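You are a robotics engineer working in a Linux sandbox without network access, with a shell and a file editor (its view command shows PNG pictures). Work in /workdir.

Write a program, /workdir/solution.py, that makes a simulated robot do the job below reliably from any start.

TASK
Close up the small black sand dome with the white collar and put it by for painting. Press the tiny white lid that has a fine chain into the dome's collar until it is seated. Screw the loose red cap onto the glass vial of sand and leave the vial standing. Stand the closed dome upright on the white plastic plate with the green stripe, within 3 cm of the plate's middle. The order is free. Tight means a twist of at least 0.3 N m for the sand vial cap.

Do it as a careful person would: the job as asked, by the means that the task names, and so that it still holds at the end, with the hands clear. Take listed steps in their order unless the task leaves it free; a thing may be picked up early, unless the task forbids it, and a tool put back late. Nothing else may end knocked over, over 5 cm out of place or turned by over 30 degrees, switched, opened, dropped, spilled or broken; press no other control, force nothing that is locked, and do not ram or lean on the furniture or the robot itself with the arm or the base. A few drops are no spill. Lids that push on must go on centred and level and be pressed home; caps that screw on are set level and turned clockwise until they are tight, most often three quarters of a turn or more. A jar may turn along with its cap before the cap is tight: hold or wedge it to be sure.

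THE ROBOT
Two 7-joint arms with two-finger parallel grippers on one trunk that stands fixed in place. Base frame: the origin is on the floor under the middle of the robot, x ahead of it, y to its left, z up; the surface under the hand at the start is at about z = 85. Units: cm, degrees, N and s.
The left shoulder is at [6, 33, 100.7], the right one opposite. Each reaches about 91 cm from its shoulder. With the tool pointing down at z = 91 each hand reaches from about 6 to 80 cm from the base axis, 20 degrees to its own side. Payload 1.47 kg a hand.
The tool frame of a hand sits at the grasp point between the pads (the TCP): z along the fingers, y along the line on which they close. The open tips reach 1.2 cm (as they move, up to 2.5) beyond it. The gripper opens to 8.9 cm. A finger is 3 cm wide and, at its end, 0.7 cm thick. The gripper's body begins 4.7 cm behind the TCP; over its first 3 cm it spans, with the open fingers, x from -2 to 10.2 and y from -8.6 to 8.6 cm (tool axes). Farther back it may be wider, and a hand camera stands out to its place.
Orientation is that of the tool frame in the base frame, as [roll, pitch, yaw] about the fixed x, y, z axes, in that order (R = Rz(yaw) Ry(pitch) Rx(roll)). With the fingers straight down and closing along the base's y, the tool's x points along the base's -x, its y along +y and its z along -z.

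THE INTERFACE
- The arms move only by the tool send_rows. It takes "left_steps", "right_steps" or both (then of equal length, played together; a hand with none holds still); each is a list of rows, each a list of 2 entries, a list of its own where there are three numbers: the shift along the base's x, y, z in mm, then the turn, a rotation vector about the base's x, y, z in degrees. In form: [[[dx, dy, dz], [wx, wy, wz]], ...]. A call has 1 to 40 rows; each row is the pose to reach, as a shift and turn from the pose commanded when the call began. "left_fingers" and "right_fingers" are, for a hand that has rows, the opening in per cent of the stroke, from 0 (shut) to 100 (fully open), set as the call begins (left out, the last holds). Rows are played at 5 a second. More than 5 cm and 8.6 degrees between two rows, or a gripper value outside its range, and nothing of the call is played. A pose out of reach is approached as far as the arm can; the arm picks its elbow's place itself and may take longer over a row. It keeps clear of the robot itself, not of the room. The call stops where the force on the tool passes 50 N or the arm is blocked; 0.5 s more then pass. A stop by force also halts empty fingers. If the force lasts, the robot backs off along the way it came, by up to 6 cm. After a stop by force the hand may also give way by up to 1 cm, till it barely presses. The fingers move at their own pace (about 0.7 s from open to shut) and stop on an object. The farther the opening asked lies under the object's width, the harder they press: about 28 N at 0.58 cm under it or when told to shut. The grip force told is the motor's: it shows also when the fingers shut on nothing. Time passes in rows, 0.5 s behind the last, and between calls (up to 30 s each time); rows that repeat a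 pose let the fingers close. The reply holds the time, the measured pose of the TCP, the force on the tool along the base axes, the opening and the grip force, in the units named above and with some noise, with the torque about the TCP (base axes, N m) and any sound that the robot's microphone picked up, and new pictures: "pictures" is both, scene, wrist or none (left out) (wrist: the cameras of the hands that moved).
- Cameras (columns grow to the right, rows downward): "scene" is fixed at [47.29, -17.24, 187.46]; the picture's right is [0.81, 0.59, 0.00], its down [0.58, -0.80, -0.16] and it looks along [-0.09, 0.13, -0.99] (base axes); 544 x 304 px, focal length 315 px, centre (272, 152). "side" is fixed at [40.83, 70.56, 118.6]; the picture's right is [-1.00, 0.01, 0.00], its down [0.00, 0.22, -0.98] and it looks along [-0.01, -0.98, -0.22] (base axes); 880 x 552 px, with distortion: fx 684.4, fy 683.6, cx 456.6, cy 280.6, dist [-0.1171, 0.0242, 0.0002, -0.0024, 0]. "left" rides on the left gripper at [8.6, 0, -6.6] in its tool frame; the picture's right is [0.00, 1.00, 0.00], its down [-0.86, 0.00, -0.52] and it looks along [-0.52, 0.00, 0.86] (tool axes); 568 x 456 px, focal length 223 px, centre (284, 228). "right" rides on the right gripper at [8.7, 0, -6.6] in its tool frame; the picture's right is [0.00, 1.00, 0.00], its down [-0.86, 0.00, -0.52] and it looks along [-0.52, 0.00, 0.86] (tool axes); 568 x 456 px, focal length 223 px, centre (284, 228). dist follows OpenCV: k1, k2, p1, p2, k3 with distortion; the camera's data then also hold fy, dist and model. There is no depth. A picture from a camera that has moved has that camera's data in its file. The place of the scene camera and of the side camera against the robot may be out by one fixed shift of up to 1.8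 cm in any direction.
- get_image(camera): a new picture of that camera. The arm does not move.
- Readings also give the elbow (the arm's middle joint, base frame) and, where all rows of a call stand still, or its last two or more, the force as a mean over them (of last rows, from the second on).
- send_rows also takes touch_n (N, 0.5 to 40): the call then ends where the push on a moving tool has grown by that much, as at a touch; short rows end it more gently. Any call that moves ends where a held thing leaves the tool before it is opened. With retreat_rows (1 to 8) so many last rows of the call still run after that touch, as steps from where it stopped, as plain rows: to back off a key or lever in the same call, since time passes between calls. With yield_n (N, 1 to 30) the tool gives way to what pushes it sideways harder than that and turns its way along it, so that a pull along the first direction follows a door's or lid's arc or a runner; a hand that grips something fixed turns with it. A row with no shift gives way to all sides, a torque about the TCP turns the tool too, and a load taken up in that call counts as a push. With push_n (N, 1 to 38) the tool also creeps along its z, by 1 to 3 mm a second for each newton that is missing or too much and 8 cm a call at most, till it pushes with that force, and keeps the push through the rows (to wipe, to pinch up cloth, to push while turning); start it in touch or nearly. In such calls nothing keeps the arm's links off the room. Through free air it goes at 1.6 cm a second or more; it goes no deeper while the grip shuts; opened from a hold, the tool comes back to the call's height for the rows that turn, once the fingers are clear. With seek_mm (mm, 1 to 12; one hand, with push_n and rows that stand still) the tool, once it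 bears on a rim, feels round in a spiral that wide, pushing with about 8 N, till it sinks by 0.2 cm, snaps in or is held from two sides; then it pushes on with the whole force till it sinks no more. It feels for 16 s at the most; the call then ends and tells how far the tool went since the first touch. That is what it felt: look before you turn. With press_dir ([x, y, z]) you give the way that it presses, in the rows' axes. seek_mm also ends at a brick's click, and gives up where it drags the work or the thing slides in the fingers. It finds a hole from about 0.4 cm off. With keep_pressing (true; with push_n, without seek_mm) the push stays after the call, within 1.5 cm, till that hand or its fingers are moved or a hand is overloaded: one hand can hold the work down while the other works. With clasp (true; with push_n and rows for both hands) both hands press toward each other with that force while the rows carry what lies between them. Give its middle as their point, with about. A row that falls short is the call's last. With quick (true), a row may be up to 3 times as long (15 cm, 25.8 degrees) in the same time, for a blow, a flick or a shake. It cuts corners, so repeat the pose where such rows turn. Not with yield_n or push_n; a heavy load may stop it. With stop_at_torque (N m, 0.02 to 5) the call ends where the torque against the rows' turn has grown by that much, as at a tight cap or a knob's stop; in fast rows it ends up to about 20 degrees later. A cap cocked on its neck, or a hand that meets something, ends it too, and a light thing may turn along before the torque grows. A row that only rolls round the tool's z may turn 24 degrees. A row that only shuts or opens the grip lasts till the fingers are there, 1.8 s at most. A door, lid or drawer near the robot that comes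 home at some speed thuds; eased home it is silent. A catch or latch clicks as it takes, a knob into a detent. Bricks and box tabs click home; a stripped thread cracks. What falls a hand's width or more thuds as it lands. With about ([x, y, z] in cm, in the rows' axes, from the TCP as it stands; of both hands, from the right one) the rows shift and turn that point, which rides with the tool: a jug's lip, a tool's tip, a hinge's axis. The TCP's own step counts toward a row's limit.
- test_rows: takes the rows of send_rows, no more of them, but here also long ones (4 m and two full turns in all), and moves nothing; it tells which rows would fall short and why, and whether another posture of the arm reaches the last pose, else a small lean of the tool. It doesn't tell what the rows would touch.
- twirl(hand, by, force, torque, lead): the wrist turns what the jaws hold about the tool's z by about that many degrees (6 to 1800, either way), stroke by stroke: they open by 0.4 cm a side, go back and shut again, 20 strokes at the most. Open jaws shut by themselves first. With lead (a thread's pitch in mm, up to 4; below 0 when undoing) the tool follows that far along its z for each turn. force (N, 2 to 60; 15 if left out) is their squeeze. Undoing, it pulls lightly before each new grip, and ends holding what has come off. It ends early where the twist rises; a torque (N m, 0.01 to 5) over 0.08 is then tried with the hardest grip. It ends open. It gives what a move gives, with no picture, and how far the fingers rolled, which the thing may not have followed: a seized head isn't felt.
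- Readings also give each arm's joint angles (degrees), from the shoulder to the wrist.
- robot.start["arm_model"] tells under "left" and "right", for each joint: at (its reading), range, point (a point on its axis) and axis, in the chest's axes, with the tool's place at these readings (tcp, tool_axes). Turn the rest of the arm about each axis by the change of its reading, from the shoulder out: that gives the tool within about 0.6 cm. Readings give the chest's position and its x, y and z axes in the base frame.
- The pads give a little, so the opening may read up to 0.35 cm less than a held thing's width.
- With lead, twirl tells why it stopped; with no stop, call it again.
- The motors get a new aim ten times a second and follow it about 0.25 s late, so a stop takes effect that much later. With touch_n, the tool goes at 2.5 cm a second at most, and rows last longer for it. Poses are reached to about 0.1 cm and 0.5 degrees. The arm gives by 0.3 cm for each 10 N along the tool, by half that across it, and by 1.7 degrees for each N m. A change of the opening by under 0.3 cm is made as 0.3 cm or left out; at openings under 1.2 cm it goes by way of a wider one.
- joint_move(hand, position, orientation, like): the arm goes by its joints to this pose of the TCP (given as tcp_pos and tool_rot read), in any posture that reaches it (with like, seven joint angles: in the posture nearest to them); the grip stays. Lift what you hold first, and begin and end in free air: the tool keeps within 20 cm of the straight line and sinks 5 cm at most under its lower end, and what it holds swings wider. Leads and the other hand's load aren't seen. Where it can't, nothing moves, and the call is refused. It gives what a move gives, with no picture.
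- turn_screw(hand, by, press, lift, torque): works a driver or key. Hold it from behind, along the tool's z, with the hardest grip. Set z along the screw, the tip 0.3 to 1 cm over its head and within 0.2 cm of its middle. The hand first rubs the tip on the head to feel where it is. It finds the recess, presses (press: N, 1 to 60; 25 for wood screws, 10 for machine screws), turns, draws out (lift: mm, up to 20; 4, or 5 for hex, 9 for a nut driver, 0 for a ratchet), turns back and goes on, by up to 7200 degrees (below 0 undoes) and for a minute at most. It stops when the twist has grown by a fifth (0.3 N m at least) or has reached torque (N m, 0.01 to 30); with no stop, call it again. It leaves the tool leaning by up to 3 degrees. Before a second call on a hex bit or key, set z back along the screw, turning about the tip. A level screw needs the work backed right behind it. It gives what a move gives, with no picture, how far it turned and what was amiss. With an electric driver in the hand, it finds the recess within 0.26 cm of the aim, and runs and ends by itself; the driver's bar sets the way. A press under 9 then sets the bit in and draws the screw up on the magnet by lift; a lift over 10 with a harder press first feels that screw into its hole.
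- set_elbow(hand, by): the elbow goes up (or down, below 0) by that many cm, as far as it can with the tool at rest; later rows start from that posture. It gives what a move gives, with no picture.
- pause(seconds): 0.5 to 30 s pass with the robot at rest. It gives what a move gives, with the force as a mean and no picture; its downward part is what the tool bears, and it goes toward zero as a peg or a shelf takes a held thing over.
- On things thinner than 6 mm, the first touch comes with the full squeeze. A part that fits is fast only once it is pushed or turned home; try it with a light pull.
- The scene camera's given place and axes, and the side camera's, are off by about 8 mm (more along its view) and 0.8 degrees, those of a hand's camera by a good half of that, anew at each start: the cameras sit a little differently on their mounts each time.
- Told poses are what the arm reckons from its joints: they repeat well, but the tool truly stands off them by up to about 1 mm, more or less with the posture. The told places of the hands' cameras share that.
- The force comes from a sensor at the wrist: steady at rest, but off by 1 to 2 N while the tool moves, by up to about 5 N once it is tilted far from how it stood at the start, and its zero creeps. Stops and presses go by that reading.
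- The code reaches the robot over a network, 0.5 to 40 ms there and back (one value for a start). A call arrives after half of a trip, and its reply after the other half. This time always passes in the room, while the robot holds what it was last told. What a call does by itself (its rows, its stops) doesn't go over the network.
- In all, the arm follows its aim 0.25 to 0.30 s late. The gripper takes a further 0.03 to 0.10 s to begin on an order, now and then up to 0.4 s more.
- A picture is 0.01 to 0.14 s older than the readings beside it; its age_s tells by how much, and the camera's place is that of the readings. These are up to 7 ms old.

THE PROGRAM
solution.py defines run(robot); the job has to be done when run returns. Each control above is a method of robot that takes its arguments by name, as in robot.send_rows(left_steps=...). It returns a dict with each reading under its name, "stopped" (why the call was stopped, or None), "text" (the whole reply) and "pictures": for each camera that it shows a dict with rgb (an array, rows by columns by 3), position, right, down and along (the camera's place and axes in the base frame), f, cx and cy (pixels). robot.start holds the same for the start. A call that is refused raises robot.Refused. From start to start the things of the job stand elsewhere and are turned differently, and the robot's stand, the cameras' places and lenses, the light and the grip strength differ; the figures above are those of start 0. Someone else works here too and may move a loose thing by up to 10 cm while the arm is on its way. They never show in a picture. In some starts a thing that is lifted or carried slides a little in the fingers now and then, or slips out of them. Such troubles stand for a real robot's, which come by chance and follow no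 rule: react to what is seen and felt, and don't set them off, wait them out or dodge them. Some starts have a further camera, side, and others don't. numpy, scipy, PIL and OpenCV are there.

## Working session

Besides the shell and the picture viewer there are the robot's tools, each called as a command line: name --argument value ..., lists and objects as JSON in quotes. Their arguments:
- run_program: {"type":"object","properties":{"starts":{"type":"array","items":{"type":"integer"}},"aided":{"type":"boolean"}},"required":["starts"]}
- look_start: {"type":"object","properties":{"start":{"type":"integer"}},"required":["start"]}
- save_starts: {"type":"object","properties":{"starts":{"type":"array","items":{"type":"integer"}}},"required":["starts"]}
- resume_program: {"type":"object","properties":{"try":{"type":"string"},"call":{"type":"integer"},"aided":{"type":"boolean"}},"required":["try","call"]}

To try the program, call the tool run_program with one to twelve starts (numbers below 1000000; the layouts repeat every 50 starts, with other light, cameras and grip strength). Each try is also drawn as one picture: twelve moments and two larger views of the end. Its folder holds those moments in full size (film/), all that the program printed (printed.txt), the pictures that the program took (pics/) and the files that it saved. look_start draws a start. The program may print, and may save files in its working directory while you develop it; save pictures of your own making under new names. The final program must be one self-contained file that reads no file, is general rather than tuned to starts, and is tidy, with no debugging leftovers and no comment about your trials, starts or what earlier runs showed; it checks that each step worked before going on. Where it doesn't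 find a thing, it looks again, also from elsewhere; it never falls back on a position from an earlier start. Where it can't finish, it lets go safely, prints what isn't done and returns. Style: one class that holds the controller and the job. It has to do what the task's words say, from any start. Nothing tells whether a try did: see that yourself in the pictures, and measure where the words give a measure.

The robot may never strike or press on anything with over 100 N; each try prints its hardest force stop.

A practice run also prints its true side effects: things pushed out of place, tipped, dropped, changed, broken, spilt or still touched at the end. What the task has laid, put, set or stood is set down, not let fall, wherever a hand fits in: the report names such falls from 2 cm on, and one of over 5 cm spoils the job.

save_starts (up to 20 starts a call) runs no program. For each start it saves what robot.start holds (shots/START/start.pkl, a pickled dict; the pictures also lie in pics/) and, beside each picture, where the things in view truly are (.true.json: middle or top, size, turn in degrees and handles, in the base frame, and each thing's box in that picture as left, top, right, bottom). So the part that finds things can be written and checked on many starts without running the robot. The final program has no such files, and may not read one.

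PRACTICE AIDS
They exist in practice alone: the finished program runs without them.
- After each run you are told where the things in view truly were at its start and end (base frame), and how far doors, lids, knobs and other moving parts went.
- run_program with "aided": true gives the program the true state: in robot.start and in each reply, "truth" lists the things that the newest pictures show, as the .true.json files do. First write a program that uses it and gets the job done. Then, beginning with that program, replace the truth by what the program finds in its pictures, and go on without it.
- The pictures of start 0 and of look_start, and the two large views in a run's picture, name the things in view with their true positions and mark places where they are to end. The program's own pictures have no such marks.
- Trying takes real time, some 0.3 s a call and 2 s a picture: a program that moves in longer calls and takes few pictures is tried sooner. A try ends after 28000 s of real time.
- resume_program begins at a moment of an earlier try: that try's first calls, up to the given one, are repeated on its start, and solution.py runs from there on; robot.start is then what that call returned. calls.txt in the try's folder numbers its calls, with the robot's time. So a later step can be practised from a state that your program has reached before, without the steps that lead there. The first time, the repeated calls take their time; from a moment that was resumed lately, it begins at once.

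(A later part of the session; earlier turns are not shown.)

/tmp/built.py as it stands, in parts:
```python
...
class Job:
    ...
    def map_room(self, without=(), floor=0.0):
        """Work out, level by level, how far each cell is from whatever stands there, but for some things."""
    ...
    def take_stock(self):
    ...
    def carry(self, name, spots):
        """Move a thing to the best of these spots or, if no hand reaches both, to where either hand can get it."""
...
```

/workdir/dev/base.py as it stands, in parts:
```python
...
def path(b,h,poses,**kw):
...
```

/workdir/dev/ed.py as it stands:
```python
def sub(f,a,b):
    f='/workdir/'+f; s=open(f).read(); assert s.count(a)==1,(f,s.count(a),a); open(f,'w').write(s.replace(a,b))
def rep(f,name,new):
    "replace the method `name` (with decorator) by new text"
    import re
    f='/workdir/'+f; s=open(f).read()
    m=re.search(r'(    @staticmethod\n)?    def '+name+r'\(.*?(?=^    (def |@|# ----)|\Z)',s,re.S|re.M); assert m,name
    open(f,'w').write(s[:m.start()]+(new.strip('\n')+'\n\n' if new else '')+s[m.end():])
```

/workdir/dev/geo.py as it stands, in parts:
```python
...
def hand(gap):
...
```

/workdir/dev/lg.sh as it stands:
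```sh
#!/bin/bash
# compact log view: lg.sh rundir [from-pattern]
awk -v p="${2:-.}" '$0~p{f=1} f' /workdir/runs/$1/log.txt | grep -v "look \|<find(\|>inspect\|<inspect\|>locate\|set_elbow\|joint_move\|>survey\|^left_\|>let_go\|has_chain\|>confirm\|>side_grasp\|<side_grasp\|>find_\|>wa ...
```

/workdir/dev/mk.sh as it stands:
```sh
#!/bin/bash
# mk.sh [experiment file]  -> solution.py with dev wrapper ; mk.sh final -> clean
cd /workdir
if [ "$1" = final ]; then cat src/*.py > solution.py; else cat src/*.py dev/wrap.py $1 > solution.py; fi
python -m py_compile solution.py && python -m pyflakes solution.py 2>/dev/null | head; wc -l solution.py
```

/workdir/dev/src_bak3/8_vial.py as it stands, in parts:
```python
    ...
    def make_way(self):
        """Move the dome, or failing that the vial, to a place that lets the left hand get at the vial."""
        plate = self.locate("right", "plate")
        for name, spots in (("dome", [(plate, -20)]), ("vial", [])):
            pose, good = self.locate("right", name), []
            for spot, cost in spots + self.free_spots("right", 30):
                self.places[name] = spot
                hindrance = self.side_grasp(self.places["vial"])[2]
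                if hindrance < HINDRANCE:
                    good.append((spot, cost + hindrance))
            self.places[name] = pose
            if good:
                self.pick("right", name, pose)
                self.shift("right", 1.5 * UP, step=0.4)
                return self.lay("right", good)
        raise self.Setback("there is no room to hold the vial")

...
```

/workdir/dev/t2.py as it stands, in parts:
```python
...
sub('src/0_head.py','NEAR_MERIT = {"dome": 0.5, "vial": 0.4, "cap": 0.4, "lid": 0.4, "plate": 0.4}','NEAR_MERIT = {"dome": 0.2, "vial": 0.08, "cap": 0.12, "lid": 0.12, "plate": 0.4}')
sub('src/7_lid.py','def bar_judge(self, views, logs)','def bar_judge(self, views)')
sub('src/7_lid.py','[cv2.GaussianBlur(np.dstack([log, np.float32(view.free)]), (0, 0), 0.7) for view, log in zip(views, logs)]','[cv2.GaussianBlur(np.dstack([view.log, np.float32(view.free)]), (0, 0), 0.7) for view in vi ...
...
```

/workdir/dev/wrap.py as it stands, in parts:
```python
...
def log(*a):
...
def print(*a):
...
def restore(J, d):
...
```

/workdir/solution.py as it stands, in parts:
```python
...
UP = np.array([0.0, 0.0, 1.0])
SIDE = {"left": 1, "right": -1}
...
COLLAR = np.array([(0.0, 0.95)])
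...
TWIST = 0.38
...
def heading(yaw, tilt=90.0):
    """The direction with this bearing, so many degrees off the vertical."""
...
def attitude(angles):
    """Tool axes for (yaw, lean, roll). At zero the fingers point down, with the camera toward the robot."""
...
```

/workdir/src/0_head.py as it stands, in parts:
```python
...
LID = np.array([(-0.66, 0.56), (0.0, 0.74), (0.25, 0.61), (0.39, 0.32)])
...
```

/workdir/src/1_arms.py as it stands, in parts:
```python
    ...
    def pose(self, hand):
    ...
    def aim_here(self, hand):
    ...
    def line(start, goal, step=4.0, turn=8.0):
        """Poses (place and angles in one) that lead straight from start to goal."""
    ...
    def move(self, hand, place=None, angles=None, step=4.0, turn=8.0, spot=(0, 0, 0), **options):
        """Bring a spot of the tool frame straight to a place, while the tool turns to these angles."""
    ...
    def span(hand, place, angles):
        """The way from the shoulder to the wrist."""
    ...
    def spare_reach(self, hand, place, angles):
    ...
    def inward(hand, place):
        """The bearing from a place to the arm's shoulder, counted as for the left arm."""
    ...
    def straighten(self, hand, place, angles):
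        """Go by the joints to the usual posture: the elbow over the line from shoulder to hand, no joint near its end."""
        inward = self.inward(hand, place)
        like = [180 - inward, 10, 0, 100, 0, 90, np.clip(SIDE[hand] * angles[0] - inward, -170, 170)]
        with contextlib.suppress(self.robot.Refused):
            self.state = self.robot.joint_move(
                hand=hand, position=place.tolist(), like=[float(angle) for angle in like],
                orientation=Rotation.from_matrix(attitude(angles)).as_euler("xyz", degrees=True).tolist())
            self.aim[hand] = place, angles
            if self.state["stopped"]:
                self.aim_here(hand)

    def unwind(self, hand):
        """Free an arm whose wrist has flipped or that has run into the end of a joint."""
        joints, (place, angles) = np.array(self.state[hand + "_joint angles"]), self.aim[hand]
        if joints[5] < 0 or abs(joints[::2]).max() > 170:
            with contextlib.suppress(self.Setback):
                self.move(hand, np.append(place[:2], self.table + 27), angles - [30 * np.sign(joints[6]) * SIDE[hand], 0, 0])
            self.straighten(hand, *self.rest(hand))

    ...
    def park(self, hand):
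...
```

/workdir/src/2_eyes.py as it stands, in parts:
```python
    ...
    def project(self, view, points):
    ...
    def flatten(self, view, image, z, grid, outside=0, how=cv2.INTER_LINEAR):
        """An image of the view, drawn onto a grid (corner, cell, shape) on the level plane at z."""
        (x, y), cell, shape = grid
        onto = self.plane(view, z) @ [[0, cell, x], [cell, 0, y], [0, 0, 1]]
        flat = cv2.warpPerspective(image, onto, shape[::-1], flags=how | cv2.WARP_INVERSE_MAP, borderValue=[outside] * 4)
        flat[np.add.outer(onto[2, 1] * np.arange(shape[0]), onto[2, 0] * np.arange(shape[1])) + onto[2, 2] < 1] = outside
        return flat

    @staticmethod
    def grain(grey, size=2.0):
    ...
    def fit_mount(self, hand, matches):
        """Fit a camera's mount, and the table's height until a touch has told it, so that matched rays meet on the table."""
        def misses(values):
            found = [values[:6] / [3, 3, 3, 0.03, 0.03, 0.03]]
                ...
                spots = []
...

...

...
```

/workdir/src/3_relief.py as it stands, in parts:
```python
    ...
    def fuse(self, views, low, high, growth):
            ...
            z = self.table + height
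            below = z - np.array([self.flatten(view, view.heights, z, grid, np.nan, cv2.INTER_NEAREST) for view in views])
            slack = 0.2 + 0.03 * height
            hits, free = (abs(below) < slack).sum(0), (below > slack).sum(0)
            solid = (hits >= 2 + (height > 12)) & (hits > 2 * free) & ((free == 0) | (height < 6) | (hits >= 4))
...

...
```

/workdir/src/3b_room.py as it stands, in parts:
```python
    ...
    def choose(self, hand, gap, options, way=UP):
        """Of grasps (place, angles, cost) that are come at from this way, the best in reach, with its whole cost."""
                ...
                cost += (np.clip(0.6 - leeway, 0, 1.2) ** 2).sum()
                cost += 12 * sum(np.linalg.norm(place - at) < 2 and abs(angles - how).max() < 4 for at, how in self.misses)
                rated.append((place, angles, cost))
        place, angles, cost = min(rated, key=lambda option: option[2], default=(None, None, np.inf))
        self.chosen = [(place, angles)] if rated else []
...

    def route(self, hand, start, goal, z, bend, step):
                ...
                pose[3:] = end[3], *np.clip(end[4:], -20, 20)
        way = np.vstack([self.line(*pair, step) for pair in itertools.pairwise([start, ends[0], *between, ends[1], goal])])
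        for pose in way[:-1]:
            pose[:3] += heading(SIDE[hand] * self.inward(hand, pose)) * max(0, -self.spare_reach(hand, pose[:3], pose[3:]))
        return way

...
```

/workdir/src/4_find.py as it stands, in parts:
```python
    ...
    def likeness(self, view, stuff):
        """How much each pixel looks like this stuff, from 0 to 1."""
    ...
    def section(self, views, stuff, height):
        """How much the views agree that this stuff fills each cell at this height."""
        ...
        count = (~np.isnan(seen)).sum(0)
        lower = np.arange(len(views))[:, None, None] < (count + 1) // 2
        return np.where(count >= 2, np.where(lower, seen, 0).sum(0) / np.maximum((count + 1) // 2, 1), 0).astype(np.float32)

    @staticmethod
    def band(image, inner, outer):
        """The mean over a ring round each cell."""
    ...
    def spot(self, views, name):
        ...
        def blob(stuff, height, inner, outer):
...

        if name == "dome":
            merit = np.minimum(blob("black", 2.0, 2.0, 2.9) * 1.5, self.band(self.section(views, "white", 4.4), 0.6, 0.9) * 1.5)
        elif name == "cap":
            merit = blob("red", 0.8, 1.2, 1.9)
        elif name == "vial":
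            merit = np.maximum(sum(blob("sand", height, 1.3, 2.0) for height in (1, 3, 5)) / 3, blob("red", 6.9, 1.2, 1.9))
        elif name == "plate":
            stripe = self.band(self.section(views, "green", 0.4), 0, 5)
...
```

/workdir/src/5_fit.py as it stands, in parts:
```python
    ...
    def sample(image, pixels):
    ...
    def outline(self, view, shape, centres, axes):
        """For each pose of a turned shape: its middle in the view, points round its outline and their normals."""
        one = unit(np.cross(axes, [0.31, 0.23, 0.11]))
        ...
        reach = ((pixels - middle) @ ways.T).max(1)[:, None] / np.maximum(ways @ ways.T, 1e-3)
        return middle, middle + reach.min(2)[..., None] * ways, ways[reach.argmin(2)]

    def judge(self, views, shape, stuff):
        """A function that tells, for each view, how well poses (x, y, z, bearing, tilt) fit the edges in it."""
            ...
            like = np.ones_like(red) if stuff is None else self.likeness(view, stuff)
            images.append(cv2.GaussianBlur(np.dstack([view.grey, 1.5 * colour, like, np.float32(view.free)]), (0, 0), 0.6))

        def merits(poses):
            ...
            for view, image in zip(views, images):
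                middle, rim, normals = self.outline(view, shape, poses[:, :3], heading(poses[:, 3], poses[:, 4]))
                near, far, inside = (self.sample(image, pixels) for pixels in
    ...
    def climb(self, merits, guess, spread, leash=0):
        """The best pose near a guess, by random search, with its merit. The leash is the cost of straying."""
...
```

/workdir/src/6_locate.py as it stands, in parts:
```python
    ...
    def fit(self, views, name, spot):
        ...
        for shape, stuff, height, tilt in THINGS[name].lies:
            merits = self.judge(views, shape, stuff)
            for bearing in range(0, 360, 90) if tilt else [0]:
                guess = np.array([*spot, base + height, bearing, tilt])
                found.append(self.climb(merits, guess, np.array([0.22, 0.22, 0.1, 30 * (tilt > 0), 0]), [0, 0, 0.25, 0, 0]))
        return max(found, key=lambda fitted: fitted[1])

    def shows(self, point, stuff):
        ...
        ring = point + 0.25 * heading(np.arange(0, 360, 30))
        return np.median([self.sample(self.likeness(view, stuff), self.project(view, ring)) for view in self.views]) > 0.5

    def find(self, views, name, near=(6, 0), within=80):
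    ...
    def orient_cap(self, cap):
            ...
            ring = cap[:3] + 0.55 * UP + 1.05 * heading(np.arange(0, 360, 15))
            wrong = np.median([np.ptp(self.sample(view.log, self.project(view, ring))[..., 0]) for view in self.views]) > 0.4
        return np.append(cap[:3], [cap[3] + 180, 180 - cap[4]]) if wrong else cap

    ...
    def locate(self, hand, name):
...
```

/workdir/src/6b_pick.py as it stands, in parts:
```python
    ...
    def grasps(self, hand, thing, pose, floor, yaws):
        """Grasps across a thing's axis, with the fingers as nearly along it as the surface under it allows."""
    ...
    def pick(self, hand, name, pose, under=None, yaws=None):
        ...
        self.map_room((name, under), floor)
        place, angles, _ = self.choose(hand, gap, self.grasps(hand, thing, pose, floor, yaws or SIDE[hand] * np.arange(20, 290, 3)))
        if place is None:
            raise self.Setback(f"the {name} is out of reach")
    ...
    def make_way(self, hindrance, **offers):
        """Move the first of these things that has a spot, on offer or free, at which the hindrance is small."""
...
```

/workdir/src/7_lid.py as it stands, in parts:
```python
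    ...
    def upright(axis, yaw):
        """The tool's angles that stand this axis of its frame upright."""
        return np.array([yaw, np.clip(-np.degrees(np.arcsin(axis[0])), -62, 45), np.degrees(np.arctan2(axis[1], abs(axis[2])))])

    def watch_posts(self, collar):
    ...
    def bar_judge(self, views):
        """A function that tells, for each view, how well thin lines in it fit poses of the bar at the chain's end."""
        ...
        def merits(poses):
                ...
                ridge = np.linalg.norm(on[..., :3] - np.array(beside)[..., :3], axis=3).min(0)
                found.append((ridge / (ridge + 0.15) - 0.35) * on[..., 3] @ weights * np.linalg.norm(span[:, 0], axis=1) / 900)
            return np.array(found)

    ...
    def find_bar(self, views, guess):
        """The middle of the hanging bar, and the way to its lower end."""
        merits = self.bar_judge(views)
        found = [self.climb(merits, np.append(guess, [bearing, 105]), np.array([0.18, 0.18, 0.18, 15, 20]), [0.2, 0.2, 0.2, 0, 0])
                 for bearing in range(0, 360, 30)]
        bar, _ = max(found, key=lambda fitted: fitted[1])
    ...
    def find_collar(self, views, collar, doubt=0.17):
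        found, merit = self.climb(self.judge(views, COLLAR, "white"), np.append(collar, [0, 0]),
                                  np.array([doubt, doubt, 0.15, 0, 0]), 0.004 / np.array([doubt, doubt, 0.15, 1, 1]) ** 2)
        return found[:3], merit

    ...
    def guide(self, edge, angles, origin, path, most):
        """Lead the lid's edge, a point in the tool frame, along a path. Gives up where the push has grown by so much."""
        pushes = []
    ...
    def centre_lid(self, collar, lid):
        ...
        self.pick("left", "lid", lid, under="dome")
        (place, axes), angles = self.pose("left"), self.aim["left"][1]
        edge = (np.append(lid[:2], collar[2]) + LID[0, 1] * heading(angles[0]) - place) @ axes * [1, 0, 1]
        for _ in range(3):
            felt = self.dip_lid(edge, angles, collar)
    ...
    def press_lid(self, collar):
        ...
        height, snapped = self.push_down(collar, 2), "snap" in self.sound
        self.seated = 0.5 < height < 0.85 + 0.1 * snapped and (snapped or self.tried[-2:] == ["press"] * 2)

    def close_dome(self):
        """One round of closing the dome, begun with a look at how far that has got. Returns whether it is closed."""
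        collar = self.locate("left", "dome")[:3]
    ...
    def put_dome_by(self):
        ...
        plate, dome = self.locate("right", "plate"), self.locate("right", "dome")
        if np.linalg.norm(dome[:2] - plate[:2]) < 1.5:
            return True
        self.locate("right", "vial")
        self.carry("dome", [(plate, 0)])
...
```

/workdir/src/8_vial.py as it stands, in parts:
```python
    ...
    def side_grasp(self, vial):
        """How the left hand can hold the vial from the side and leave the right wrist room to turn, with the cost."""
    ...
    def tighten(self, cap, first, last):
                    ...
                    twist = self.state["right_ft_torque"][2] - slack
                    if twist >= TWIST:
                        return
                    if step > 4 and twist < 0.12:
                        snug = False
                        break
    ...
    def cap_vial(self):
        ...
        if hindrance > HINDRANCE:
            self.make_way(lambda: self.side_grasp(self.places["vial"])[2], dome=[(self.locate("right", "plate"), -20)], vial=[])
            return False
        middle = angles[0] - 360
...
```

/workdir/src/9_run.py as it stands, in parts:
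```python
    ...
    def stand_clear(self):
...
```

```bash
cd /workdir; for d in 069_start123 070_start124; do dev/lg.sh $d . 110 | sed 's/ Tz.* g / g /'; done
```

```text
>dip_lid([-0.51 0. 2.9 ],[137. 0. 0.],[35.55 3.58 89.33]) #0 t=321
 >guide([-0.51 0. 2.9 ],[137. 0. 0.],[35.55 3.58 89.33],((0.42,0.50,20),(0.42,0.15,20),(0.42,0.05,20),(0.42,-0
 mv l #2 [34.8, 4.24, 92.73] [137. -20. 0.] F [-0.3, 0.6, -0.3] g 1.44 14.9 
 mv l #3 [34.83, 4.21, 92.38] [137. -20. 0.] F [-0.2, 0.7, -0.6] g 1.44 14.3 
 mv l #4 [34.81, 4.23, 92.3] [137. -20. 0.] F [-0.3, 0.4, -0.5] g 1.44 14.5 
 mv l #5 [34.83, 4.22, 92.2] [137. -20. 0.] F [0.0, 0.5, -0.4] g 1.44 14.5 
 mv l #6 [34.85, 4.21, 92.09] [137. -20. 0.] F [-0.1, 0.4, -0.2] g 1.44 15.3 
 <guide = True
<dip_lid = [35.55 3.58 89.33]
>guide([-0.51 0. 2.9 ],[137. 0. 0.],[35.55 3.58 89.33],((0.60,-0.14,20),(0.80,-0.13,20),(1.05,-0.14,0),(1.05,-
 mv l #7 [34.66, 4.33, 92.11] [137. -20. 0.] F [-0.2, 0.5, -0.4] g 1.44 14.8 
 mv l #8 [34.58, 4.54, 92.13] [137. -20. 0.] F [0.2, 0.7, -0.7] g 1.44 14.9 
 mv l #9 [35.15, 3.99, 92.12] [137. 0. 0.] F [0.4, 0.5, -0.3] g 1.44 14.7 
 mv l #10 [35.17, 3.98, 92.12] [137. 0. 0.] F [0.4, 0.4, 2.3] g 1.44 14.5 
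<guide = True
RSS 184 CPU 0.952375144
>dip_lid([-0.56 0. 2.84],[149. 0. 0.],[47.41 8.23 89.33]) #0 t=325
 >guide([-0.56 0. 2.84],[149. 0. 0.],[47.41 8.23 89.33],((0.42,0.50,20),(0.42,0.15,20),(0.42,0.05,20),(0.42,-0
 mv l #2 [46.64, 8.66, 92.7] [149. -20. 0.] F [0.0, 0.2, 0.0] g 1.44 17.5 
 mv l #3 [46.65, 8.66, 92.35] [149. -20. 0.] F [-0.1, -0.1, -0.2] g 1.44 17.7 
 mv l #4 [46.67, 8.65, 92.28] [149. -20. 0.] F [0.0, -0.3, -0.4] g 1.44 17.6 
 mv l #5 [46.67, 8.66, 92.14] [149. -20. 0.] F [-0.3, -0.1, -0.3] g 1.44 17.5 
 mv l #6 [46.67, 8.66, 92.05] [149. -20. 0.] F [-0.2, -0.2, -0.3] g 1.44 17.7 
 <guide = True
<dip_lid = [47.41 8.23 89.33]
>guide([-0.56 0. 2.84],[149. 0. 0.],[47.41 8.23 89.33],((0.60,-0.14,20),(0.80,-0.13,20),(1.05,-0.14,0),(1.05,-
 mv l #7 [46.6, 8.73, 92.05] [149. -20. 0.] F [0.0, -0.1, -0.2] g 1.44 17.6 
 mv l #8 [46.4, 8.81, 92.08] [149. -20. 0.] F [-0.1, -0.2, -0.1] g 1.44 17.2 
 mv l #9 [47.0, 8.52, 92.02] [149. 0. 0.] F [-0.1, -0.1, -0.2] g 1.44 18.1 
 mv l #10 [47.01, 8.53, 91.92] [149. 0. 0.] F [-0.4, 0.0, -0.2] g 1.44 17.3 
<guide = True
RSS 185 CPU 0.9489747
```

```bash
cd /workdir; python - <<'E'
import glob,re
for d in sorted(glob.glob('runs/05[4-9]_start*')+glob.glob('runs/06[0-3]_start*')):
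    try: L=open(d+'/log.txt').read().split('\n')
    except: continue
    for i,l in enumerate(L):
        if '>centre_lid' in l:
            blk=L[i:i+40]
            g=[k for k,b in enumerate(blk) if '>guide' in b]
            if not g: continue
            mv=[b for b in blk[:g[0]] if 'mv l' in b]
            z=float(re.search(r'\[[-\d.]+, [-\d.]+, ([\d.]+)\]',mv[-1])[1])
            n=re.findall(r'-?\d+\.\d*',blk[g[0]])
            ez,rim=float(n[2]),float(n[8])
            h=[b for b in blk[:g[0]] if 'holds' in b][0].split()[-1]
            after=[b for b in blk[g[0]:] if 'mv l' in b][0].split()
            print(d[5:],'z',z,'edge',ez,'rise',round(ez-(z-rim),2),'grip',h,after[-1] if after[-1]!='stop' else after[-2], ''.join(b.split('= ')[1][0] for b in blk if '<guide' in b))
E
```

```text
054_start105 z 92.17 edge 2.88 rise 0.06 grip 16.8 16.2 FFTT
054_start107 z 92.19 edge 2.84 rise -0.01 grip 16.8 17.3 FFTT
054_start108 z 92.2 edge 2.84 rise -0.02 grip 17.7 17.8 TT
054_start109 z 92.26 edge 2.88 rise -0.0 grip 4.2 3.9 TT
054_start110 z 92.29 edge 2.89 rise -0.01 grip 16.5 16.4 FTT
054_start111 z 92.2 edge 2.82 rise -0.0 grip 17.4 16.7 FFFFF
054_start78 z 92.14 edge 2.8 rise -0.01 grip 17.1 17.1 TT
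054_start79 z 92.1 edge 2.81 rise 0.01 grip 17.5 17.3 TT
058_start109 z 92.19 edge 2.83 rise 0.01 grip 22.2 22.0 FTT
058_start113 z 92.3 edge 2.88 rise 0.0 grip 17.5 17.1 TT
058_start114 z 92.17 edge 2.83 rise 0.02 grip 17.7 17.3 TT
058_start116 z 92.19 edge 2.89 rise -0.01 grip 17.3 17.2 TT
059_start111 z 92.19 edge 2.82 rise 0.0 grip 16.7 17.4 FTT
059_start112 z 92.16 edge 2.82 rise 0.0 grip 17.7 17.8 FFTT
059_start115 z 92.2 edge 2.87 rise -0.01 grip 18.3 17.8 FTT
059_start117 z 92.24 edge 2.9 rise 0.0 grip 16.1 15.9 FFTT
059_start118 z 92.26 edge 2.87 rise -0.0 grip 17.6 17.5 TT
059_start119 z 92.21 edge 2.82 rise 0.0 grip 18.0 18.2 TT
059_start120 z 92.16 edge 2.85 rise 0.02 grip 17.2 16.8 TT
059_start121 z 92.29 edge 2.89 rise 0.01 grip 17.1 17.3 TT
063_start122 z 92.21 edge 2.87 rise 0.02 grip 16.6 16.4 TT
063_start123 z 92.15 edge 2.9 rise 0.08 grip 17.8 14.9 TF
063_start124 z 92.17 edge 2.84 rise -0.0 grip 17.8 17.3 TF
063_start125 z 92.09 edge 2.77 rise -0.0 grip 17.9 17.9 TT
063_start126 z 92.2 edge 2.85 rise 0.02 grip 18.2 17.9 TT
063_start127 z 92.22 edge 2.85 rise 0.0 grip 16.8 16.6 TT
063_start128 z 92.21 edge 2.85 rise 0.0 grip 16.7 17.3 TT
063_start129 z 92.19 edge 2.84 rise -0.0 grip 17.9 17.4 TT
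```

```bash
cd /workdir/dev; cat > t.py <<'E'
import glob,re,numpy as np,sys
sys.path.insert(0,'/workdir')
from solution import attitude, heading, UP
np.set_printoptions(precision=2,suppress=True)
num=lambda s: np.array([float(x) for x in re.findall(r'-?\d+\.\d*',s)])
A=[]
for d in sorted(glob.glob('/workdir/runs/05[89]_start*')+glob.glob('/workdir/runs/063_start*')):
    L=open(d+'/log.txt').read().split('\n')
    for i,l in enumerate(L):
        if '>centre_lid' in l:
            blk=L[i:i+60]
            g=[k for k,b in enumerate(blk) if '>guide' in b]
            if not g: continue
            ch=num([b for b in blk[:g[0]] if '<choose' in b][0].split('=')[1])[:3]
            mv=num([b for b in blk[:g[0]] if 'mv l' in b][-1])[:3]
            n=num(blk[g[0]]); edge,ang,org=n[:3],n[3:6],n[6:9]; along,h=n[9],n[10]
            ms=[num(b)[:3] for b in blk[g[0]+1:g[0]+4] if 'mv l' in b]
            cmd=org+along*heading(ang[0])+0.05*UP-attitude(ang-[0,20,0])@edge
            R=np.array([heading(ang[0]),heading(ang[0]+90),UP])
            print(d[-12:],R@(mv-ch),R@(ms[-1]-cmd)); A.append([R@(mv-ch),R@(ms[-1]-cmd)])
A=np.array(A); print(A.mean(0),A.std(0),(A[:,1]-A[:,0]).std(0))
E
python t.py
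```

```text
058_start109 [ 0.02  0.09 -0.03] [0.02 0.01 0.03]
058_start113 [ 0.11  0.03 -0.01] [0.05 0.03 0.04]
058_start114 [ 0.03  0.05 -0.05] [0.02 0.03 0.  ]
058_start116 [-0.01 -0.01  0.01] [-0.    0.02  0.04]
059_start111 [-0.07  0.01 -0.06] [-0.05 -0.02 -0.03]
059_start112 [ 0.05 -0.03 -0.01] [ 0.03  0.   -0.  ]
059_start115 [0.05 0.04 0.03] [0.   0.06 0.01]
059_start117 [-0.01 -0.06  0.  ] [ 0.   -0.06  0.02]
059_start118 [-0.01  0.02  0.03] [0.01 0.06 0.05]
059_start119 [ 0.02 -0.01 -0.05] [-0.04  0.01  0.01]
059_start120 [ 0.04 -0.01 -0.04] [ 0.02 -0.01  0.01]
059_start121 [0.01 0.01 0.03] [0.05 0.   0.05]
063_start122 [0.02 0.04 0.  ] [-0.    0.02  0.01]
063_start123 [ 0.03  0.01 -0.04] [ 0.   -0.   -0.05]
063_start124 [ 0.01 -0.01 -0.02] [0.01 0.   0.04]
063_start125 [-0.    0.09 -0.01] [-0.02  0.06  0.05]
063_start126 [ 0.01  0.03 -0.03] [ 0.03  0.04 -0.06]
063_start127 [-0.03  0.12  0.  ] [0.02 0.04 0.09]
063_start128 [-0.06  0.02 -0.01] [ 0.01  0.07 -0.01]
063_start129 [0.04 0.01 0.02] [ 0.04 -0.02  0.01]
[[ 0.01  0.02 -0.01]
 [ 0.01  0.02  0.01]] [[0.04 0.04 0.03]
 [0.03 0.03 0.03]] [0.03 0.03 0.03]
```

```bash
cd /workdir; python - <<'E'
import sys; sys.path.insert(0,'dev')
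from ed import sub, rep
sub('src/7_lid.py','''        (place, axes), angles = self.pose("left"), self.aim["left"][1]
        edge = (np.append(lid[:2], collar[2]) + LID[0, 1] * heading(angles[0]) - place) @ axes * [1, 0, 1]
''','''        place, angles = self.aim["left"]
        edge = (np.append(lid[:2], collar[2]) + LID[0, 1] * heading(angles[0]) - place) @ attitude(angles) * [1, 0, 1]
''')
E
awk 'length>120{print FILENAME":"FNR": "length}' src/*.py; grep -l "carry.*vial\|>pick(.*vial" runs/0[3-6]*/log.txt | head; python -c "import pyflakes; print('pyflakes')"; python -c "import pycodestyle"
```

```text
src/1_arms.py:89: 122
src/1_arms.py:105: 125
src/2_eyes.py:46: 121
src/2_eyes.py:47: 121
src/2_eyes.py:82: 125
src/3_relief.py:43: 122
src/3b_room.py:65: 123
src/3b_room.py:79: 123
src/3b_room.py:81: 123
src/4_find.py:39: 124
src/4_find.py:67: 128
src/4_find.py:71: 123
src/5_fit.py:27: 123
src/6_locate.py:46: 124
src/6_locate.py:52: 122
src/6_locate.py:74: 125
src/6b_pick.py:28: 132
src/7_lid.py:6: 128
src/7_lid.py:79: 127
src/7_lid.py:87: 130
src/7_lid.py:95: 122
src/7_lid.py:173: 121
src/8_vial.py:89: 128
runs/046_start13/log.txt
runs/046_start5/log.txt
runs/050_start74/log.txtTraceback (most recent call last):
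  File "<string>", line 1, in <module>
    import pyflakes; print('pyflakes')
    ^^^^^^^^^^^^^^^
ModuleNotFoundError: No module named 'pyflakes'
Traceback (most recent call last):
  File "<string>", line 1, in <module>
    import pycodestyle
ModuleNotFoundError: No module named 'pycodestyle'
```

```bash
cd /workdir; python - <<'E'
import sys; sys.path.insert(0,'dev')
from ed import sub, rep
sub('src/1_arms.py','''"""Go by the joints to the usual posture: the elbow over the line from shoulder to hand, no joint near its end."""''','''"""Go by the joints to the usual posture, with the elbow over the line from the shoulder to the hand."""''')
sub('src/1_arms.py','''            with contextlib.suppress(self.Setback):
                self.move(hand, np.append(place[:2], self.table + 27), angles - [30 * np.sign(joints[6]) * SIDE[hand], 0, 0])
''','''            eased = angles - [30 * np.sign(joints[6]) * SIDE[hand], 0, 0]
            with contextlib.suppress(self.Setback):
                self.move(hand, np.append(place[:2], self.table + 27), eased)
''')
sub('src/2_eyes.py','''        flat = cv2.warpPerspective(image, onto, shape[::-1], flags=how | cv2.WARP_INVERSE_MAP, borderValue=[outside] * 4)
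        flat[np.add.outer(onto[2, 1] * np.arange(shape[0]), onto[2, 0] * np.arange(shape[1])) + onto[2, 2] < 1] = outside
''','''        flat = cv2.warpPerspective(image, onto, shape[::-1], flags=how | cv2.WARP_INVERSE_MAP,
                                   borderValue=[outside] * 4)
        depth = np.add.outer(onto[2, 1] * np.arange(shape[0]), onto[2, 0] * np.arange(shape[1])) + onto[2, 2]
        flat[depth < 1] = outside
''')
sub('src/2_eyes.py','''"""Fit a camera's mount, and the table's height until a touch has told it, so that matched rays meet on the table."""''','''"""Fit a camera's mount, and the table's height till a touch has told it, so that matched rays meet."""''')
sub('src/3_relief.py','''            below = z - np.array([self.flatten(view, view.heights, z, grid, np.nan, cv2.INTER_NEAREST) for view in views])
''','''            below = z - np.array([self.flatten(view, view.heights, z, grid, np.nan, cv2.INTER_NEAREST)
                                  for view in views])
''')
sub('src/3b_room.py','''                cost += 12 * sum(np.linalg.norm(place - at) < 2 and abs(angles - how).max() < 4 for at, how in self.misses)
''','''                cost += 12 * sum(np.linalg.norm(place - at) < 2 and abs(angles - how).max() < 4
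                                 for at, how in self.misses)
''')
sub('src/3b_room.py','''        way = np.vstack([self.line(*pair, step) for pair in itertools.pairwise([start, ends[0], *between, ends[1], goal])])
        for pose in way[:-1]:
            pose[:3] += heading(SIDE[hand] * self.inward(hand, pose)) * max(0, -self.spare_reach(hand, pose[:3], pose[3:]))
''','''        corners = [start, ends[0], *between, ends[1], goal]
        way = np.vstack([self.line(*pair, step) for pair in itertools.pairwise(corners)])
        for pose in way[:-1]:
            too_far = max(0, -self.spare_reach(hand, pose[:3], pose[3:]))
            pose[:3] += too_far * heading(SIDE[hand] * self.inward(hand, pose))
''')
sub('src/4_find.py','''        lower = np.arange(len(views))[:, None, None] < (count + 1) // 2
        return np.where(count >= 2, np.where(lower, seen, 0).sum(0) / np.maximum((count + 1) // 2, 1), 0).astype(np.float32)
''','''        half = np.maximum((count + 1) // 2, 1)
        lower = np.where(np.arange(len(views))[:, None, None] < half, seen, 0).sum(0) / half
        return np.float32(np.where(count >= 2, lower, 0))
''')
sub('src/4_find.py','''            merit = np.minimum(blob("black", 2.0, 2.0, 2.9) * 1.5, self.band(self.section(views, "white", 4.4), 0.6, 0.9) * 1.5)
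''','''            collar = self.band(self.section(views, "white", 4.4), 0.6, 0.9)
            merit = 1.5 * np.minimum(blob("black", 2.0, 2.0, 2.9), collar)
''')
sub('src/4_find.py','''            merit = np.maximum(sum(blob("sand", height, 1.3, 2.0) for height in (1, 3, 5)) / 3, blob("red", 6.9, 1.2, 1.9))
''','''            sand = sum(blob("sand", height, 1.3, 2.0) for height in (1, 3, 5)) / 3
            merit = np.maximum(sand, blob("red", 6.9, 1.2, 1.9))
''')
sub('src/5_fit.py','''            images.append(cv2.GaussianBlur(np.dstack([view.grey, 1.5 * colour, like, np.float32(view.free)]), (0, 0), 0.6))
''','''            layers = np.dstack([view.grey, 1.5 * colour, like, np.float32(view.free)])
            images.append(cv2.GaussianBlur(layers, (0, 0), 0.6))
''')
sub('src/6_locate.py','''            merits = self.judge(views, shape, stuff)
            for bearing in range(0, 360, 90) if tilt else [0]:
                guess = np.array([*spot, base + height, bearing, tilt])
                found.append(self.climb(merits, guess, np.array([0.22, 0.22, 0.1, 30 * (tilt > 0), 0]), [0, 0, 0.25, 0, 0]))
''','''            merits, spread = self.judge(views, shape, stuff), np.array([0.22, 0.22, 0.1, 30 * (tilt > 0), 0])
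            for bearing in range(0, 360, 90) if tilt else [0]:
                guess = np.array([*spot, base + height, bearing, tilt])
                found.append(self.climb(merits, guess, spread, [0, 0, 0.25, 0, 0]))
''')
sub('src/6_locate.py','''        return np.median([self.sample(self.likeness(view, stuff), self.project(view, ring)) for view in self.views]) > 0.5
''','''        seen = [self.sample(self.likeness(view, stuff), self.project(view, ring)) for view in self.views]
        return np.median(seen) > 0.5
''')
sub('src/6_locate.py','''            wrong = np.median([np.ptp(self.sample(view.log, self.project(view, ring))[..., 0]) for view in self.views]) > 0.4
''','''            shading = [np.ptp(self.sample(view.log, self.project(view, ring))[..., 0]) for view in self.views]
            wrong = np.median(shading) > 0.4
''')
sub('src/6b_pick.py','''        place, angles, _ = self.choose(hand, gap, self.grasps(hand, thing, pose, floor, yaws or SIDE[hand] * np.arange(20, 290, 3)))
''','''        grasps = self.grasps(hand, thing, pose, floor, yaws or SIDE[hand] * np.arange(20, 290, 3))
        place, angles, _ = self.choose(hand, gap, grasps)
''')
sub('src/7_lid.py','''        return np.array([yaw, np.clip(-np.degrees(np.arcsin(axis[0])), -62, 45), np.degrees(np.arctan2(axis[1], abs(axis[2])))])
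''','''        lean, roll = np.degrees([-np.arcsin(axis[0]), np.arctan2(axis[1], abs(axis[2]))])
        return np.array([yaw, np.clip(lean, -62, 45), roll])
''')
sub('src/7_lid.py','''                found.append((ridge / (ridge + 0.15) - 0.35) * on[..., 3] @ weights * np.linalg.norm(span[:, 0], axis=1) / 900)
''','''                strength = (ridge / (ridge + 0.15) - 0.35) * on[..., 3]
                found.append(strength @ weights * np.linalg.norm(span[:, 0], axis=1) / 900)
''')
sub('src/7_lid.py','''        merits = self.bar_judge(views)
        found = [self.climb(merits, np.append(guess, [bearing, 105]), np.array([0.18, 0.18, 0.18, 15, 20]), [0.2, 0.2, 0.2, 0, 0])
''','''        merits, spread = self.bar_judge(views), np.array([0.18, 0.18, 0.18, 15, 20])
        found = [self.climb(merits, np.append(guess, [bearing, 105]), spread, [0.2, 0.2, 0.2, 0, 0])
''')
sub('src/7_lid.py','''        found, merit = self.climb(self.judge(views, COLLAR, "white"), np.append(collar, [0, 0]),
                                  np.array([doubt, doubt, 0.15, 0, 0]), 0.004 / np.array([doubt, doubt, 0.15, 1, 1]) ** 2)
''','''        spread = np.array([doubt, doubt, 0.15])
        found, merit = self.climb(self.judge(views, COLLAR, "white"), np.append(collar, [0, 0]),
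                                  np.append(spread, [0, 0]), np.append(0.004 / spread ** 2, [0, 0]))
''')
sub('src/7_lid.py','''"""Lead the lid's edge, a point in the tool frame, along a path. Gives up where the push has grown by so much."""''','''"""Lead the lid's edge, a spot of the tool frame, along a path, unless the push grows by more than most."""''')
sub('src/8_vial.py','''            self.make_way(lambda: self.side_grasp(self.places["vial"])[2], dome=[(self.locate("right", "plate"), -20)], vial=[])
''','''            plate = self.locate("right", "plate")
            self.make_way(lambda: self.side_grasp(self.places["vial"])[2], dome=[(plate, -20)], vial=[])
''')
# reports
sub('src/7_lid.py','''(snapped or self.tried[-2:] == ["press"] * 2)
''','''(snapped or self.tried[-2:] == ["press"] * 2)
        if self.seated:
            print(f"The lid {'snapped in and ' * snapped}stands {height:.2f} cm over the collar.")
''')
sub('src/7_lid.py','''        if np.linalg.norm(dome[:2] - plate[:2]) < 1.5:
            return True
''','''        off = np.linalg.norm(dome[:2] - plate[:2])
        if off < 1.5:
            print(f"The dome stands {off:.1f} cm from the plate's middle.")
            return True
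''')
sub('src/8_vial.py','''                    if twist >= TWIST:
                        return
''','''                    if twist >= TWIST:
                        print(f"The cap holds against a twist of {twist:.2f} N m.")
                        return
''')
E
awk 'length>120{print FILENAME":"FNR": "length}' src/*.py; dev/mk.sh final; python - <<'E'
import ast,re
s=open('/workdir/solution.py').read(); t=ast.parse(s)
names=[n.name for n in ast.walk(t) if isinstance(n,ast.FunctionDef)]+[x.id for n in t.body if isinstance(n,ast.Assign) for x in ast.walk(n.targets[0]) if isinstance(x,ast.Name)]
print([n for n in names if len(re.findall(r'\b'+n+r'\b',s))<2])
for f in ast.walk(t):
    if isinstance(f,ast.FunctionDef):
        st={x.id for x in ast.walk(f) if isinstance(x,ast.Name) and isinstance(x.ctx,ast.Store)}|{a.arg for a in f.args.args}
        ld={x.id for x in ast.walk(f) if isinstance(x,ast.Name) and isinstance(x.ctx,ast.Load)}
        u=st-ld-{'_','self'}
        if u: print(f.name,u)
E
grep -h "side effects" runs/046*/printed.txt runs/050_start74/printed.txt | head; grep -n "pick(.*vial" runs/046_start13/log.txt runs/046_start5/log.txt runs/050_start74/log.txt | cut -c1-200
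```

```text
1351 solution.py
['__init__']
judge {'middle'}
merits {'middle'}
runs/046_start13/log.txt:674:    >pick(right,vial,[ 38.87 -17.69  84.94   0.     0.  ]) #375 t=837
runs/046_start5/log.txt:469:    >pick(right,vial,[ 51.15 -13.29  84.88   0.     0.  ]) #209 t=538
runs/050_start74/log.txt:392:    >pick(right,vial,[31.54  8.08 84.89  0.    0.  ]) #156 t=429
```

```bash
cd /workdir; python - <<'E'
import sys; sys.path.insert(0,'dev')
from ed import sub, rep
sub('src/5_fit.py','''"""For each pose of a turned shape: its middle in the view, points round its outline and their normals."""''','''"""For each pose of a turned shape, points round its outline in the view, and their normals."""''')
sub('src/5_fit.py','return middle, middle + reach','return middle + reach')
sub('src/5_fit.py','middle, rim, normals = self.outline','rim, normals = self.outline')
E
grep -n "outline(" src/*.py; cat > dev/e32.py <<'E'

def main(J):
    restore(J,'063_start125'); J.rim=89.32; J.places={'dome':np.array([45.88,2.3,89.32,0,0]),'vial':np.array([47.6,13.3,85,0,0])}; J.map_room()
    J.park('left')
    J.carry('vial',[(np.array([40.,-10,85]),0)])
    J.stand_clear()
E
dev/mk.sh dev/e32.py
```

```text
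src/5_fit.py:8:    def outline(self, view, shape, centres, axes):
src/5_fit.py:33:                rim, normals = self.outline(view, shape, poses[:, :3], heading(poses[:, 3], poses[:, 4]))
1453 solution.py
```

resume_program --try "063_start125" --call 157 --aided true

```text
start 125: the program ran to its end; ended at 411 s after 7 calls; force stops 0; side effects: none; picture: runs/071_start125/film.png
truly, at the start (base frame, cm): sand dome middle [46.4, 2.1, 87.2], turned -80.0 degrees; sand vial middle [47.6, 13.3, 88.3], turned -93.0 degrees; styrene plate middle [34.7, -28.1, 85.2], turned 5.0 degrees; sand vial cap middle [51.0, -23.0, 85.5], turned -90.0 degrees; pin vice middle [56.7, -15.3, 85.4], turned 84.0 degrees; brass wire offcut middle [56.0, -3.5, 85.2], turned -88.0 degrees; fine paint brush middle [59.9, -27.3, 85.3], turned 82.0 degrees; needle file middle [56.7, 33.5, 85.1], turned -86.0 degrees; red marking pen middle [63.7, 22.6, 85.3], turned 136.0 degrees; engine black jar lid middle [70.0, -18.0, 88.8], turned -90.0 degrees; soft dusting brush middle [64.5, -29.0, 85.5], turned 96.0 degrees; ruled memo pad middle [64.7, 13.5, 85.2], turned -128.0 degrees; engine black paint jar middle [70.0, -18.0, 87.0], turned -90.0 degrees; lid chain toggle middle [66.9, 15.4, 85.6], turned to -9.2 degrees (shut 0.0, open 110.0); silicone lid mould middle [63.0, 35.0, 86.6], turned -90.0 degrees; steam dome middle [69.4, 10.6, 89.4], turned -124.0 degrees
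truly, at the end (base frame, cm): sand dome middle [45.9, 2.4, 87.2], turned -78.0 degrees; sand vial middle [47.6, 13.3, 88.3], turned -93.0 degrees; styrene plate middle [34.7, -28.1, 85.2], turned 5.0 degrees; chained dome lid middle [45.9, 2.4, 89.3], turned -113.0 degrees; ruled memo pad middle [64.7, 13.5, 85.2], turned -128.0 degrees; red marking pen middle [63.7, 22.6, 85.3], turned 136.0 degrees; brass wire offcut middle [56.0, -3.5, 85.2], turned -88.0 degrees; needle file middle [56.7, 33.5, 85.1], turned -86.0 degrees; steam dome middle [69.4, 10.6, 89.4], turned -124.0 degrees; small parts bag middle [67.4, 21.4, 85.2]; glue cap middle [72.2, 18.7, 92.0], turned -78.0 degrees; silicone lid mould middle [63.0, 35.0, 86.6], turned -90.0 degrees; glue bottle middle [72.2, 18.7, 89.1], turned -78.0 degrees; cement brush cap middle [75.6, 13.7, 88.3], turned -94.0 degrees; cement bottle middle [75.6, 13.7, 86.9], turned -94.0 degrees; talc pot cap middle [78.8, 21.6, 93.6], turned -75.0 degrees
truly, parts that move: lid chain toggle turns from 0 (shut) to 110 (open) degrees: -9.2 at the start, -9.2 to -9.2 on the way, -9.2 at the end
```

```bash
cd /workdir; cat runs/071_start125/log.txt | cut -c1-200 | tail -30
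```

```text
             ~^^^^^^^^^^^^^^^
  File "solution.py", line 744, in locate
    for spot in self.candidates(name):
                ~~~~~~~~~~~~~~~^^^^^^
  File "solution.py", line 740, in candidates
    for _, pose in self.find(self.overview["left"] + self.overview["right"], name)[:3]:
                   ~~~~~~~~~^^^^^^^^^^^^^^^^^^^^^^^^^^^^^^^^^^^^^^^^^^^^^^^^^^^^^^
  File "solution.py", line 1392, in g
    try: r = f(self, *a, **k)
             ~^^^^^^^^^^^^^^^
  File "solution.py", line 694, in find
    for merit, spot in [found for found in self.spot(views, name) if np.linalg.norm(found[1] - near) < within][:5]:
                                           ~~~~~~~~~^^^^^^^^^^^^^
  File "solution.py", line 574, in spot
    sand = sum(blob("sand", height, 1.3, 2.0) for height in (1, 3, 5)) / 3
           ~~~^^^^^^^^^^^^^^^^^^^^^^^^^^^^^^^^^^^^^^^^^^^^^^^^^^^^^^^^
  File "solution.py", line 574, in <genexpr>
    sand = sum(blob("sand", height, 1.3, 2.0) for height in (1, 3, 5)) / 3
               ~~~~^^^^^^^^^^^^^^^^^^^^^^^^^^
  File "solution.py", line 566, in blob
    return self.band(cut, 0, inner) - self.band(cut, outer, outer * 1.4)
           ~~~~~~~~~^^^^^^^^^^^^^^^
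  File "solution.py", line 549, in band
    return cv2.filter2D(image, -1, ring / ring.sum())
           ~~~~~~~~~~~~^^^^^^^^^^^^^^^^^^^^^^^^^^^^^^
cv2.error: OpenCV(4.12.0) /io/opencv/modules/imgproc/src/filter.dispatch.cpp:1527: error: (-215:Assertion failed) !_src.empty() in function 'filter2D'


PRINT 
RSS 196 CPU 1.785256268
```

```bash
cd /workdir; cat runs/071_start125/log.txt | cut -c1-200 | head -20
```

```text
>locate(right,vial) #1 t=398
  >inspect(right,vial,[47.6 13.3 85.   0.   0. ]) #1 t=398
    look r v3 [ 49.5  11.   97.  -50.    0.    0. ] [dome [45.9, 2.4, 87.2] tilt=0] [vial [47.6, 13.3, 88.3] tilt=0] [plate [34.7, -28.1, 85.2] tilt=0] [lid [45.9, 2.4, 89.3] tilt=0]
    look r v5 [  45.7   11.    97.  -130.     0.     0. ] [dome [45.9, 2.4, 87.2] tilt=0] [vial [47.6, 13.3, 88.3] tilt=0] [plate [34.7, -28.1, 85.2] tilt=0] [lid [45.9, 2.4, 89.3] tilt=0]
    look r v7 [  45.    14.8   97.  -210.     0.     0. ] [dome [45.9, 2.4, 87.2] tilt=0] [vial [47.6, 13.3, 88.3] tilt=0] [plate [34.7, -28.1, 85.2] tilt=0] [lid [45.9, 2.4, 89.3] tilt=0]
    <find((<v3>,<v5>,<v7>),vial,[47.6 13.3],13) = ((0.05,[46.94 13.   85.09  0.    0.  ]),(0.02,[46.77  7.82 84.95  0.    0.  ])) (0.7s)
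    !find error("OpenCV(4.12.0) /io/opencv/modules/imgproc/src/filter.dispatch.cpp:1527: error: (-215:Assertion failed) !_src.empty() in function 'filter2D'\n") #7
  !locate error("OpenCV(4.12.0) /io/opencv/modules/imgproc/src/filter.dispatch.cpp:1527: error: (-215:Assertion failed) !_src.empty() in function 'filter2D'\n") #7
Traceback (most recent call last):
  File "solution.py", line 1432, in run
    try: main(J)
         ~~~~^^^
  File "solution.py", line 1452, in main
    J.carry('vial',[(np.array([40.,-10,85]),0)])
    ~~~~~~~^^^^^^^^^^^^^^^^^^^^^^^^^^^^^^^^^^^^^
  File "solution.py", line 836, in carry
    pose = self.locate(hand, name)
  File "solution.py", line 1392, in g
    try: r = f(self, *a, **k)
             ~^^^^^^^^^^^^^^^
```

```bash
cd /workdir; cat > dev/e32.py <<'E'

def main(J):
    J.aim={h:(None,np.array([160.*SIDE[h],0,0])) for h in SIDE}
    for h in SIDE: J.aim_here(h)
    J.take_stock()
    J.carry('vial',[(np.array([40.,-10,85]),0)])
    J.stand_clear()
E
dev/mk.sh dev/e32.py
```

```text
1454 solution.py
```

resume_program --try "063_start125" --call 157 --aided true

```text
start 125: the program ran to its end; ended at 506 s after 41 calls; force stops 0; side effects: none; picture: runs/072_start125/film.png
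truly, at the start (base frame, cm): sand dome middle [46.4, 2.1, 87.2], turned -80.0 degrees; sand vial middle [47.6, 13.3, 88.3], turned -93.0 degrees; styrene plate middle [34.7, -28.1, 85.2], turned 5.0 degrees; sand vial cap middle [51.0, -23.0, 85.5], turned -90.0 degrees; pin vice middle [56.7, -15.3, 85.4], turned 84.0 degrees; brass wire offcut middle [56.0, -3.5, 85.2], turned -88.0 degrees; fine paint brush middle [59.9, -27.3, 85.3], turned 82.0 degrees; needle file middle [56.7, 33.5, 85.1], turned -86.0 degrees; red marking pen middle [63.7, 22.6, 85.3], turned 136.0 degrees; engine black jar lid middle [70.0, -18.0, 88.8], turned -90.0 degrees; soft dusting brush middle [64.5, -29.0, 85.5], turned 96.0 degrees; ruled memo pad middle [64.7, 13.5, 85.2], turned -128.0 degrees; engine black paint jar middle [70.0, -18.0, 87.0], turned -90.0 degrees; lid chain toggle middle [66.9, 15.4, 85.6], turned to -9.2 degrees (shut 0.0, open 110.0); silicone lid mould middle [63.0, 35.0, 86.6], turned -90.0 degrees; steam dome middle [69.4, 10.6, 89.4], turned -124.0 degrees
truly, at the end (base frame, cm): sand dome middle [45.9, 2.4, 87.2], turned -78.0 degrees; sand vial middle [40.1, -10.0, 88.3], turned -92.0 degrees; styrene plate middle [34.7, -28.1, 85.2], turned 5.0 degrees; sand vial cap middle [51.0, -23.0, 85.5], turned -90.0 degrees; needle file middle [56.7, 33.5, 85.1], turned -86.0 degrees; sanding block middle [61.0, -45.0, 86.5], turned -82.0 degrees; lid blank middle [59.5, 48.5, 85.5], turned -90.0 degrees; raw lid casting middle [58.0, 53.5, 85.7], turned -90.0 degrees; fine paint brush middle [59.9, -27.3, 85.3], turned 82.0 degrees; silicone lid mould middle [63.0, 35.0, 86.6], turned -90.0 degrees; soft dusting brush middle [64.5, -29.0, 85.5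], turned 96.0 degrees; pin vice middle [56.7, -15.3, 85.4], turned 84.0 degrees; mixing cup middle [61.0, 62.5, 87.4], turned -90.0 degrees
truly, parts that move: lid chain toggle turns from 0 (shut) to 110 (open) degrees: -9.2 at the start, -9.2 to -9.2 on the way, -9.2 at the end; parts box lid turns from 0 (shut) to 105 (open) degrees: -0 at the start, -0 to -0 on the way, -0 at the end; leading wheels turns from 0 (shut) to 360 (open) degrees: -0 at the start, -0 to -0 on the way, -0 at the end; smokebox door turns from 0 (shut) to 100 (open) degrees: 0 at the start, 0 to 0 on the way, 0 at the end
```

```bash
cd /workdir; grep -v "look " runs/072_start125/log.txt | cut -c1-200 | tail -30
```

```text
  >survey(left) #0 t=393
  >survey(right) #10 t=413
       joint_move [ 42 -50 -30 122 -23 103 -74] [ -13  -38   -1  123   -1   95 -104] [-7.79, 29.9, 126.87] 1.8000000000000114
  <find((<v2>,<v4>,<v6>,<v8>..),dome) = ((0.77,[45.89  2.33 89.4   0.    0.  ]),(0.05,[ 27.03 -27.35  89.25   0.     0.  ]),(0.04,[27.28 27.14 89.67  0.    0.  ]),(0.02,[25.65 28.76 89.27  0.    0.  ]
  <find((<v2>,<v4>,<v6>,<v8>..),vial) = ((0.32,[47.55 13.28 84.9   0.    0.  ]),(0.10,[72.46 21.19 84.95  0.    0.  ]),(0.08,[ 65.43 -44.68  84.96   0.     0.  ]),(0.06,[73.06 31.76 84.9   0.    0.  ]
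  <find((<v2>,<v4>,<v6>,<v8>..),cap) = ((0.44,[ 51.   -23.09  85.48   0.     0.  ]),(0.01,[ 61.33  25.2   86.35 227.01  90.  ])) (1.3s)
  <find((<v2>,<v4>,<v6>,<v8>..),plate) = ((0.80,[ 34.8  -28.2   85.33]),(0.25,[61.8  15.2  85.33]),(0.18,[67.6  10.8  85.33])) (0.4s)
<take_stock = True (38.7s)
>locate(right,vial) #22 t=448
  >inspect(right,vial,[47.55 13.28 84.9   0.    0.  ]) #22 t=448
       set_elbow [ 81  36 -45  76  25  77  67] [ 60  30 -13  77   7  74  77] [16.4, -17.1, 123.61] 1.3000000000000114
    <find((<v24>,<v26>,<v29>),vial,[47.55 13.28],13) = ((0.23,[47.59 13.24 84.77  0.    0.  ]),(0.06,[45.25  5.65 84.88  0.    0.  ]),(0.04,[57.63 18.66 85.04  0.    0.  ]),(0.04,[57.94 19.07 84.85  0
  <inspect = [47.59 13.24 84.77  0.    0.  ] (1.2s)
<locate = [47.59 13.24 84.77  0.    0.  ] (1.3s)
>pick(right,vial,[47.59 13.24 84.77  0.    0.  ]) #29 t=476
  <choose(right,3.92,grasps) = ([47.59 13.24 91.25],[-131.   -0.    0.],0.00) (0.1s)
  >confirm(right,vial,[47.59 13.24 84.77  0.    0.  ]) #30 t=481
    climb ([47.5  13.22 84.77  0.    0.  ],0.31)
  mv r #32 [47.57, 13.28, 91.58] [-131.   -0.    0.] F [0.0, -0.4, -0.2] Tz 0.0 g 3.95 0.0    
  mv r #33 [47.6, 13.28, 91.21] [-131.   -0.    0.] F [-0.4, -0.4, -0.2] Tz 0.01 g 3.95 0.2    
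  holds vial True 2.81 16.2
<pick = <v> (0.6s)
>lay(right,(([ 40. -10.  85.],0))) #35 t=489
  <choose(right,3.92,<27>) = ([40.02 -9.97 91.44],[-130.   -0.    0.],0.01) (0.0s)
  mv r #37 [40.04, -9.91, 91.54] [-130.   -0.    0.] F [0.3, -0.4, 0.3] Tz 0.0 g 2.81 16.1 stop   
  >let_go(right) #37 t=496
>stand_clear() #39 t=501
       joint_move [ 34 -47 -27 122 -20 100 -79] [ -13  -39   -1  124   -1   95 -104] [-7.79, -29.8, 126.89] 1.6999999999999886
<stand_clear = True (0.0s)
RSS 274 CPU 41.305769277
```

```bash
cd /workdir; dev/mk.sh
```

```text
1447 solution.py
```

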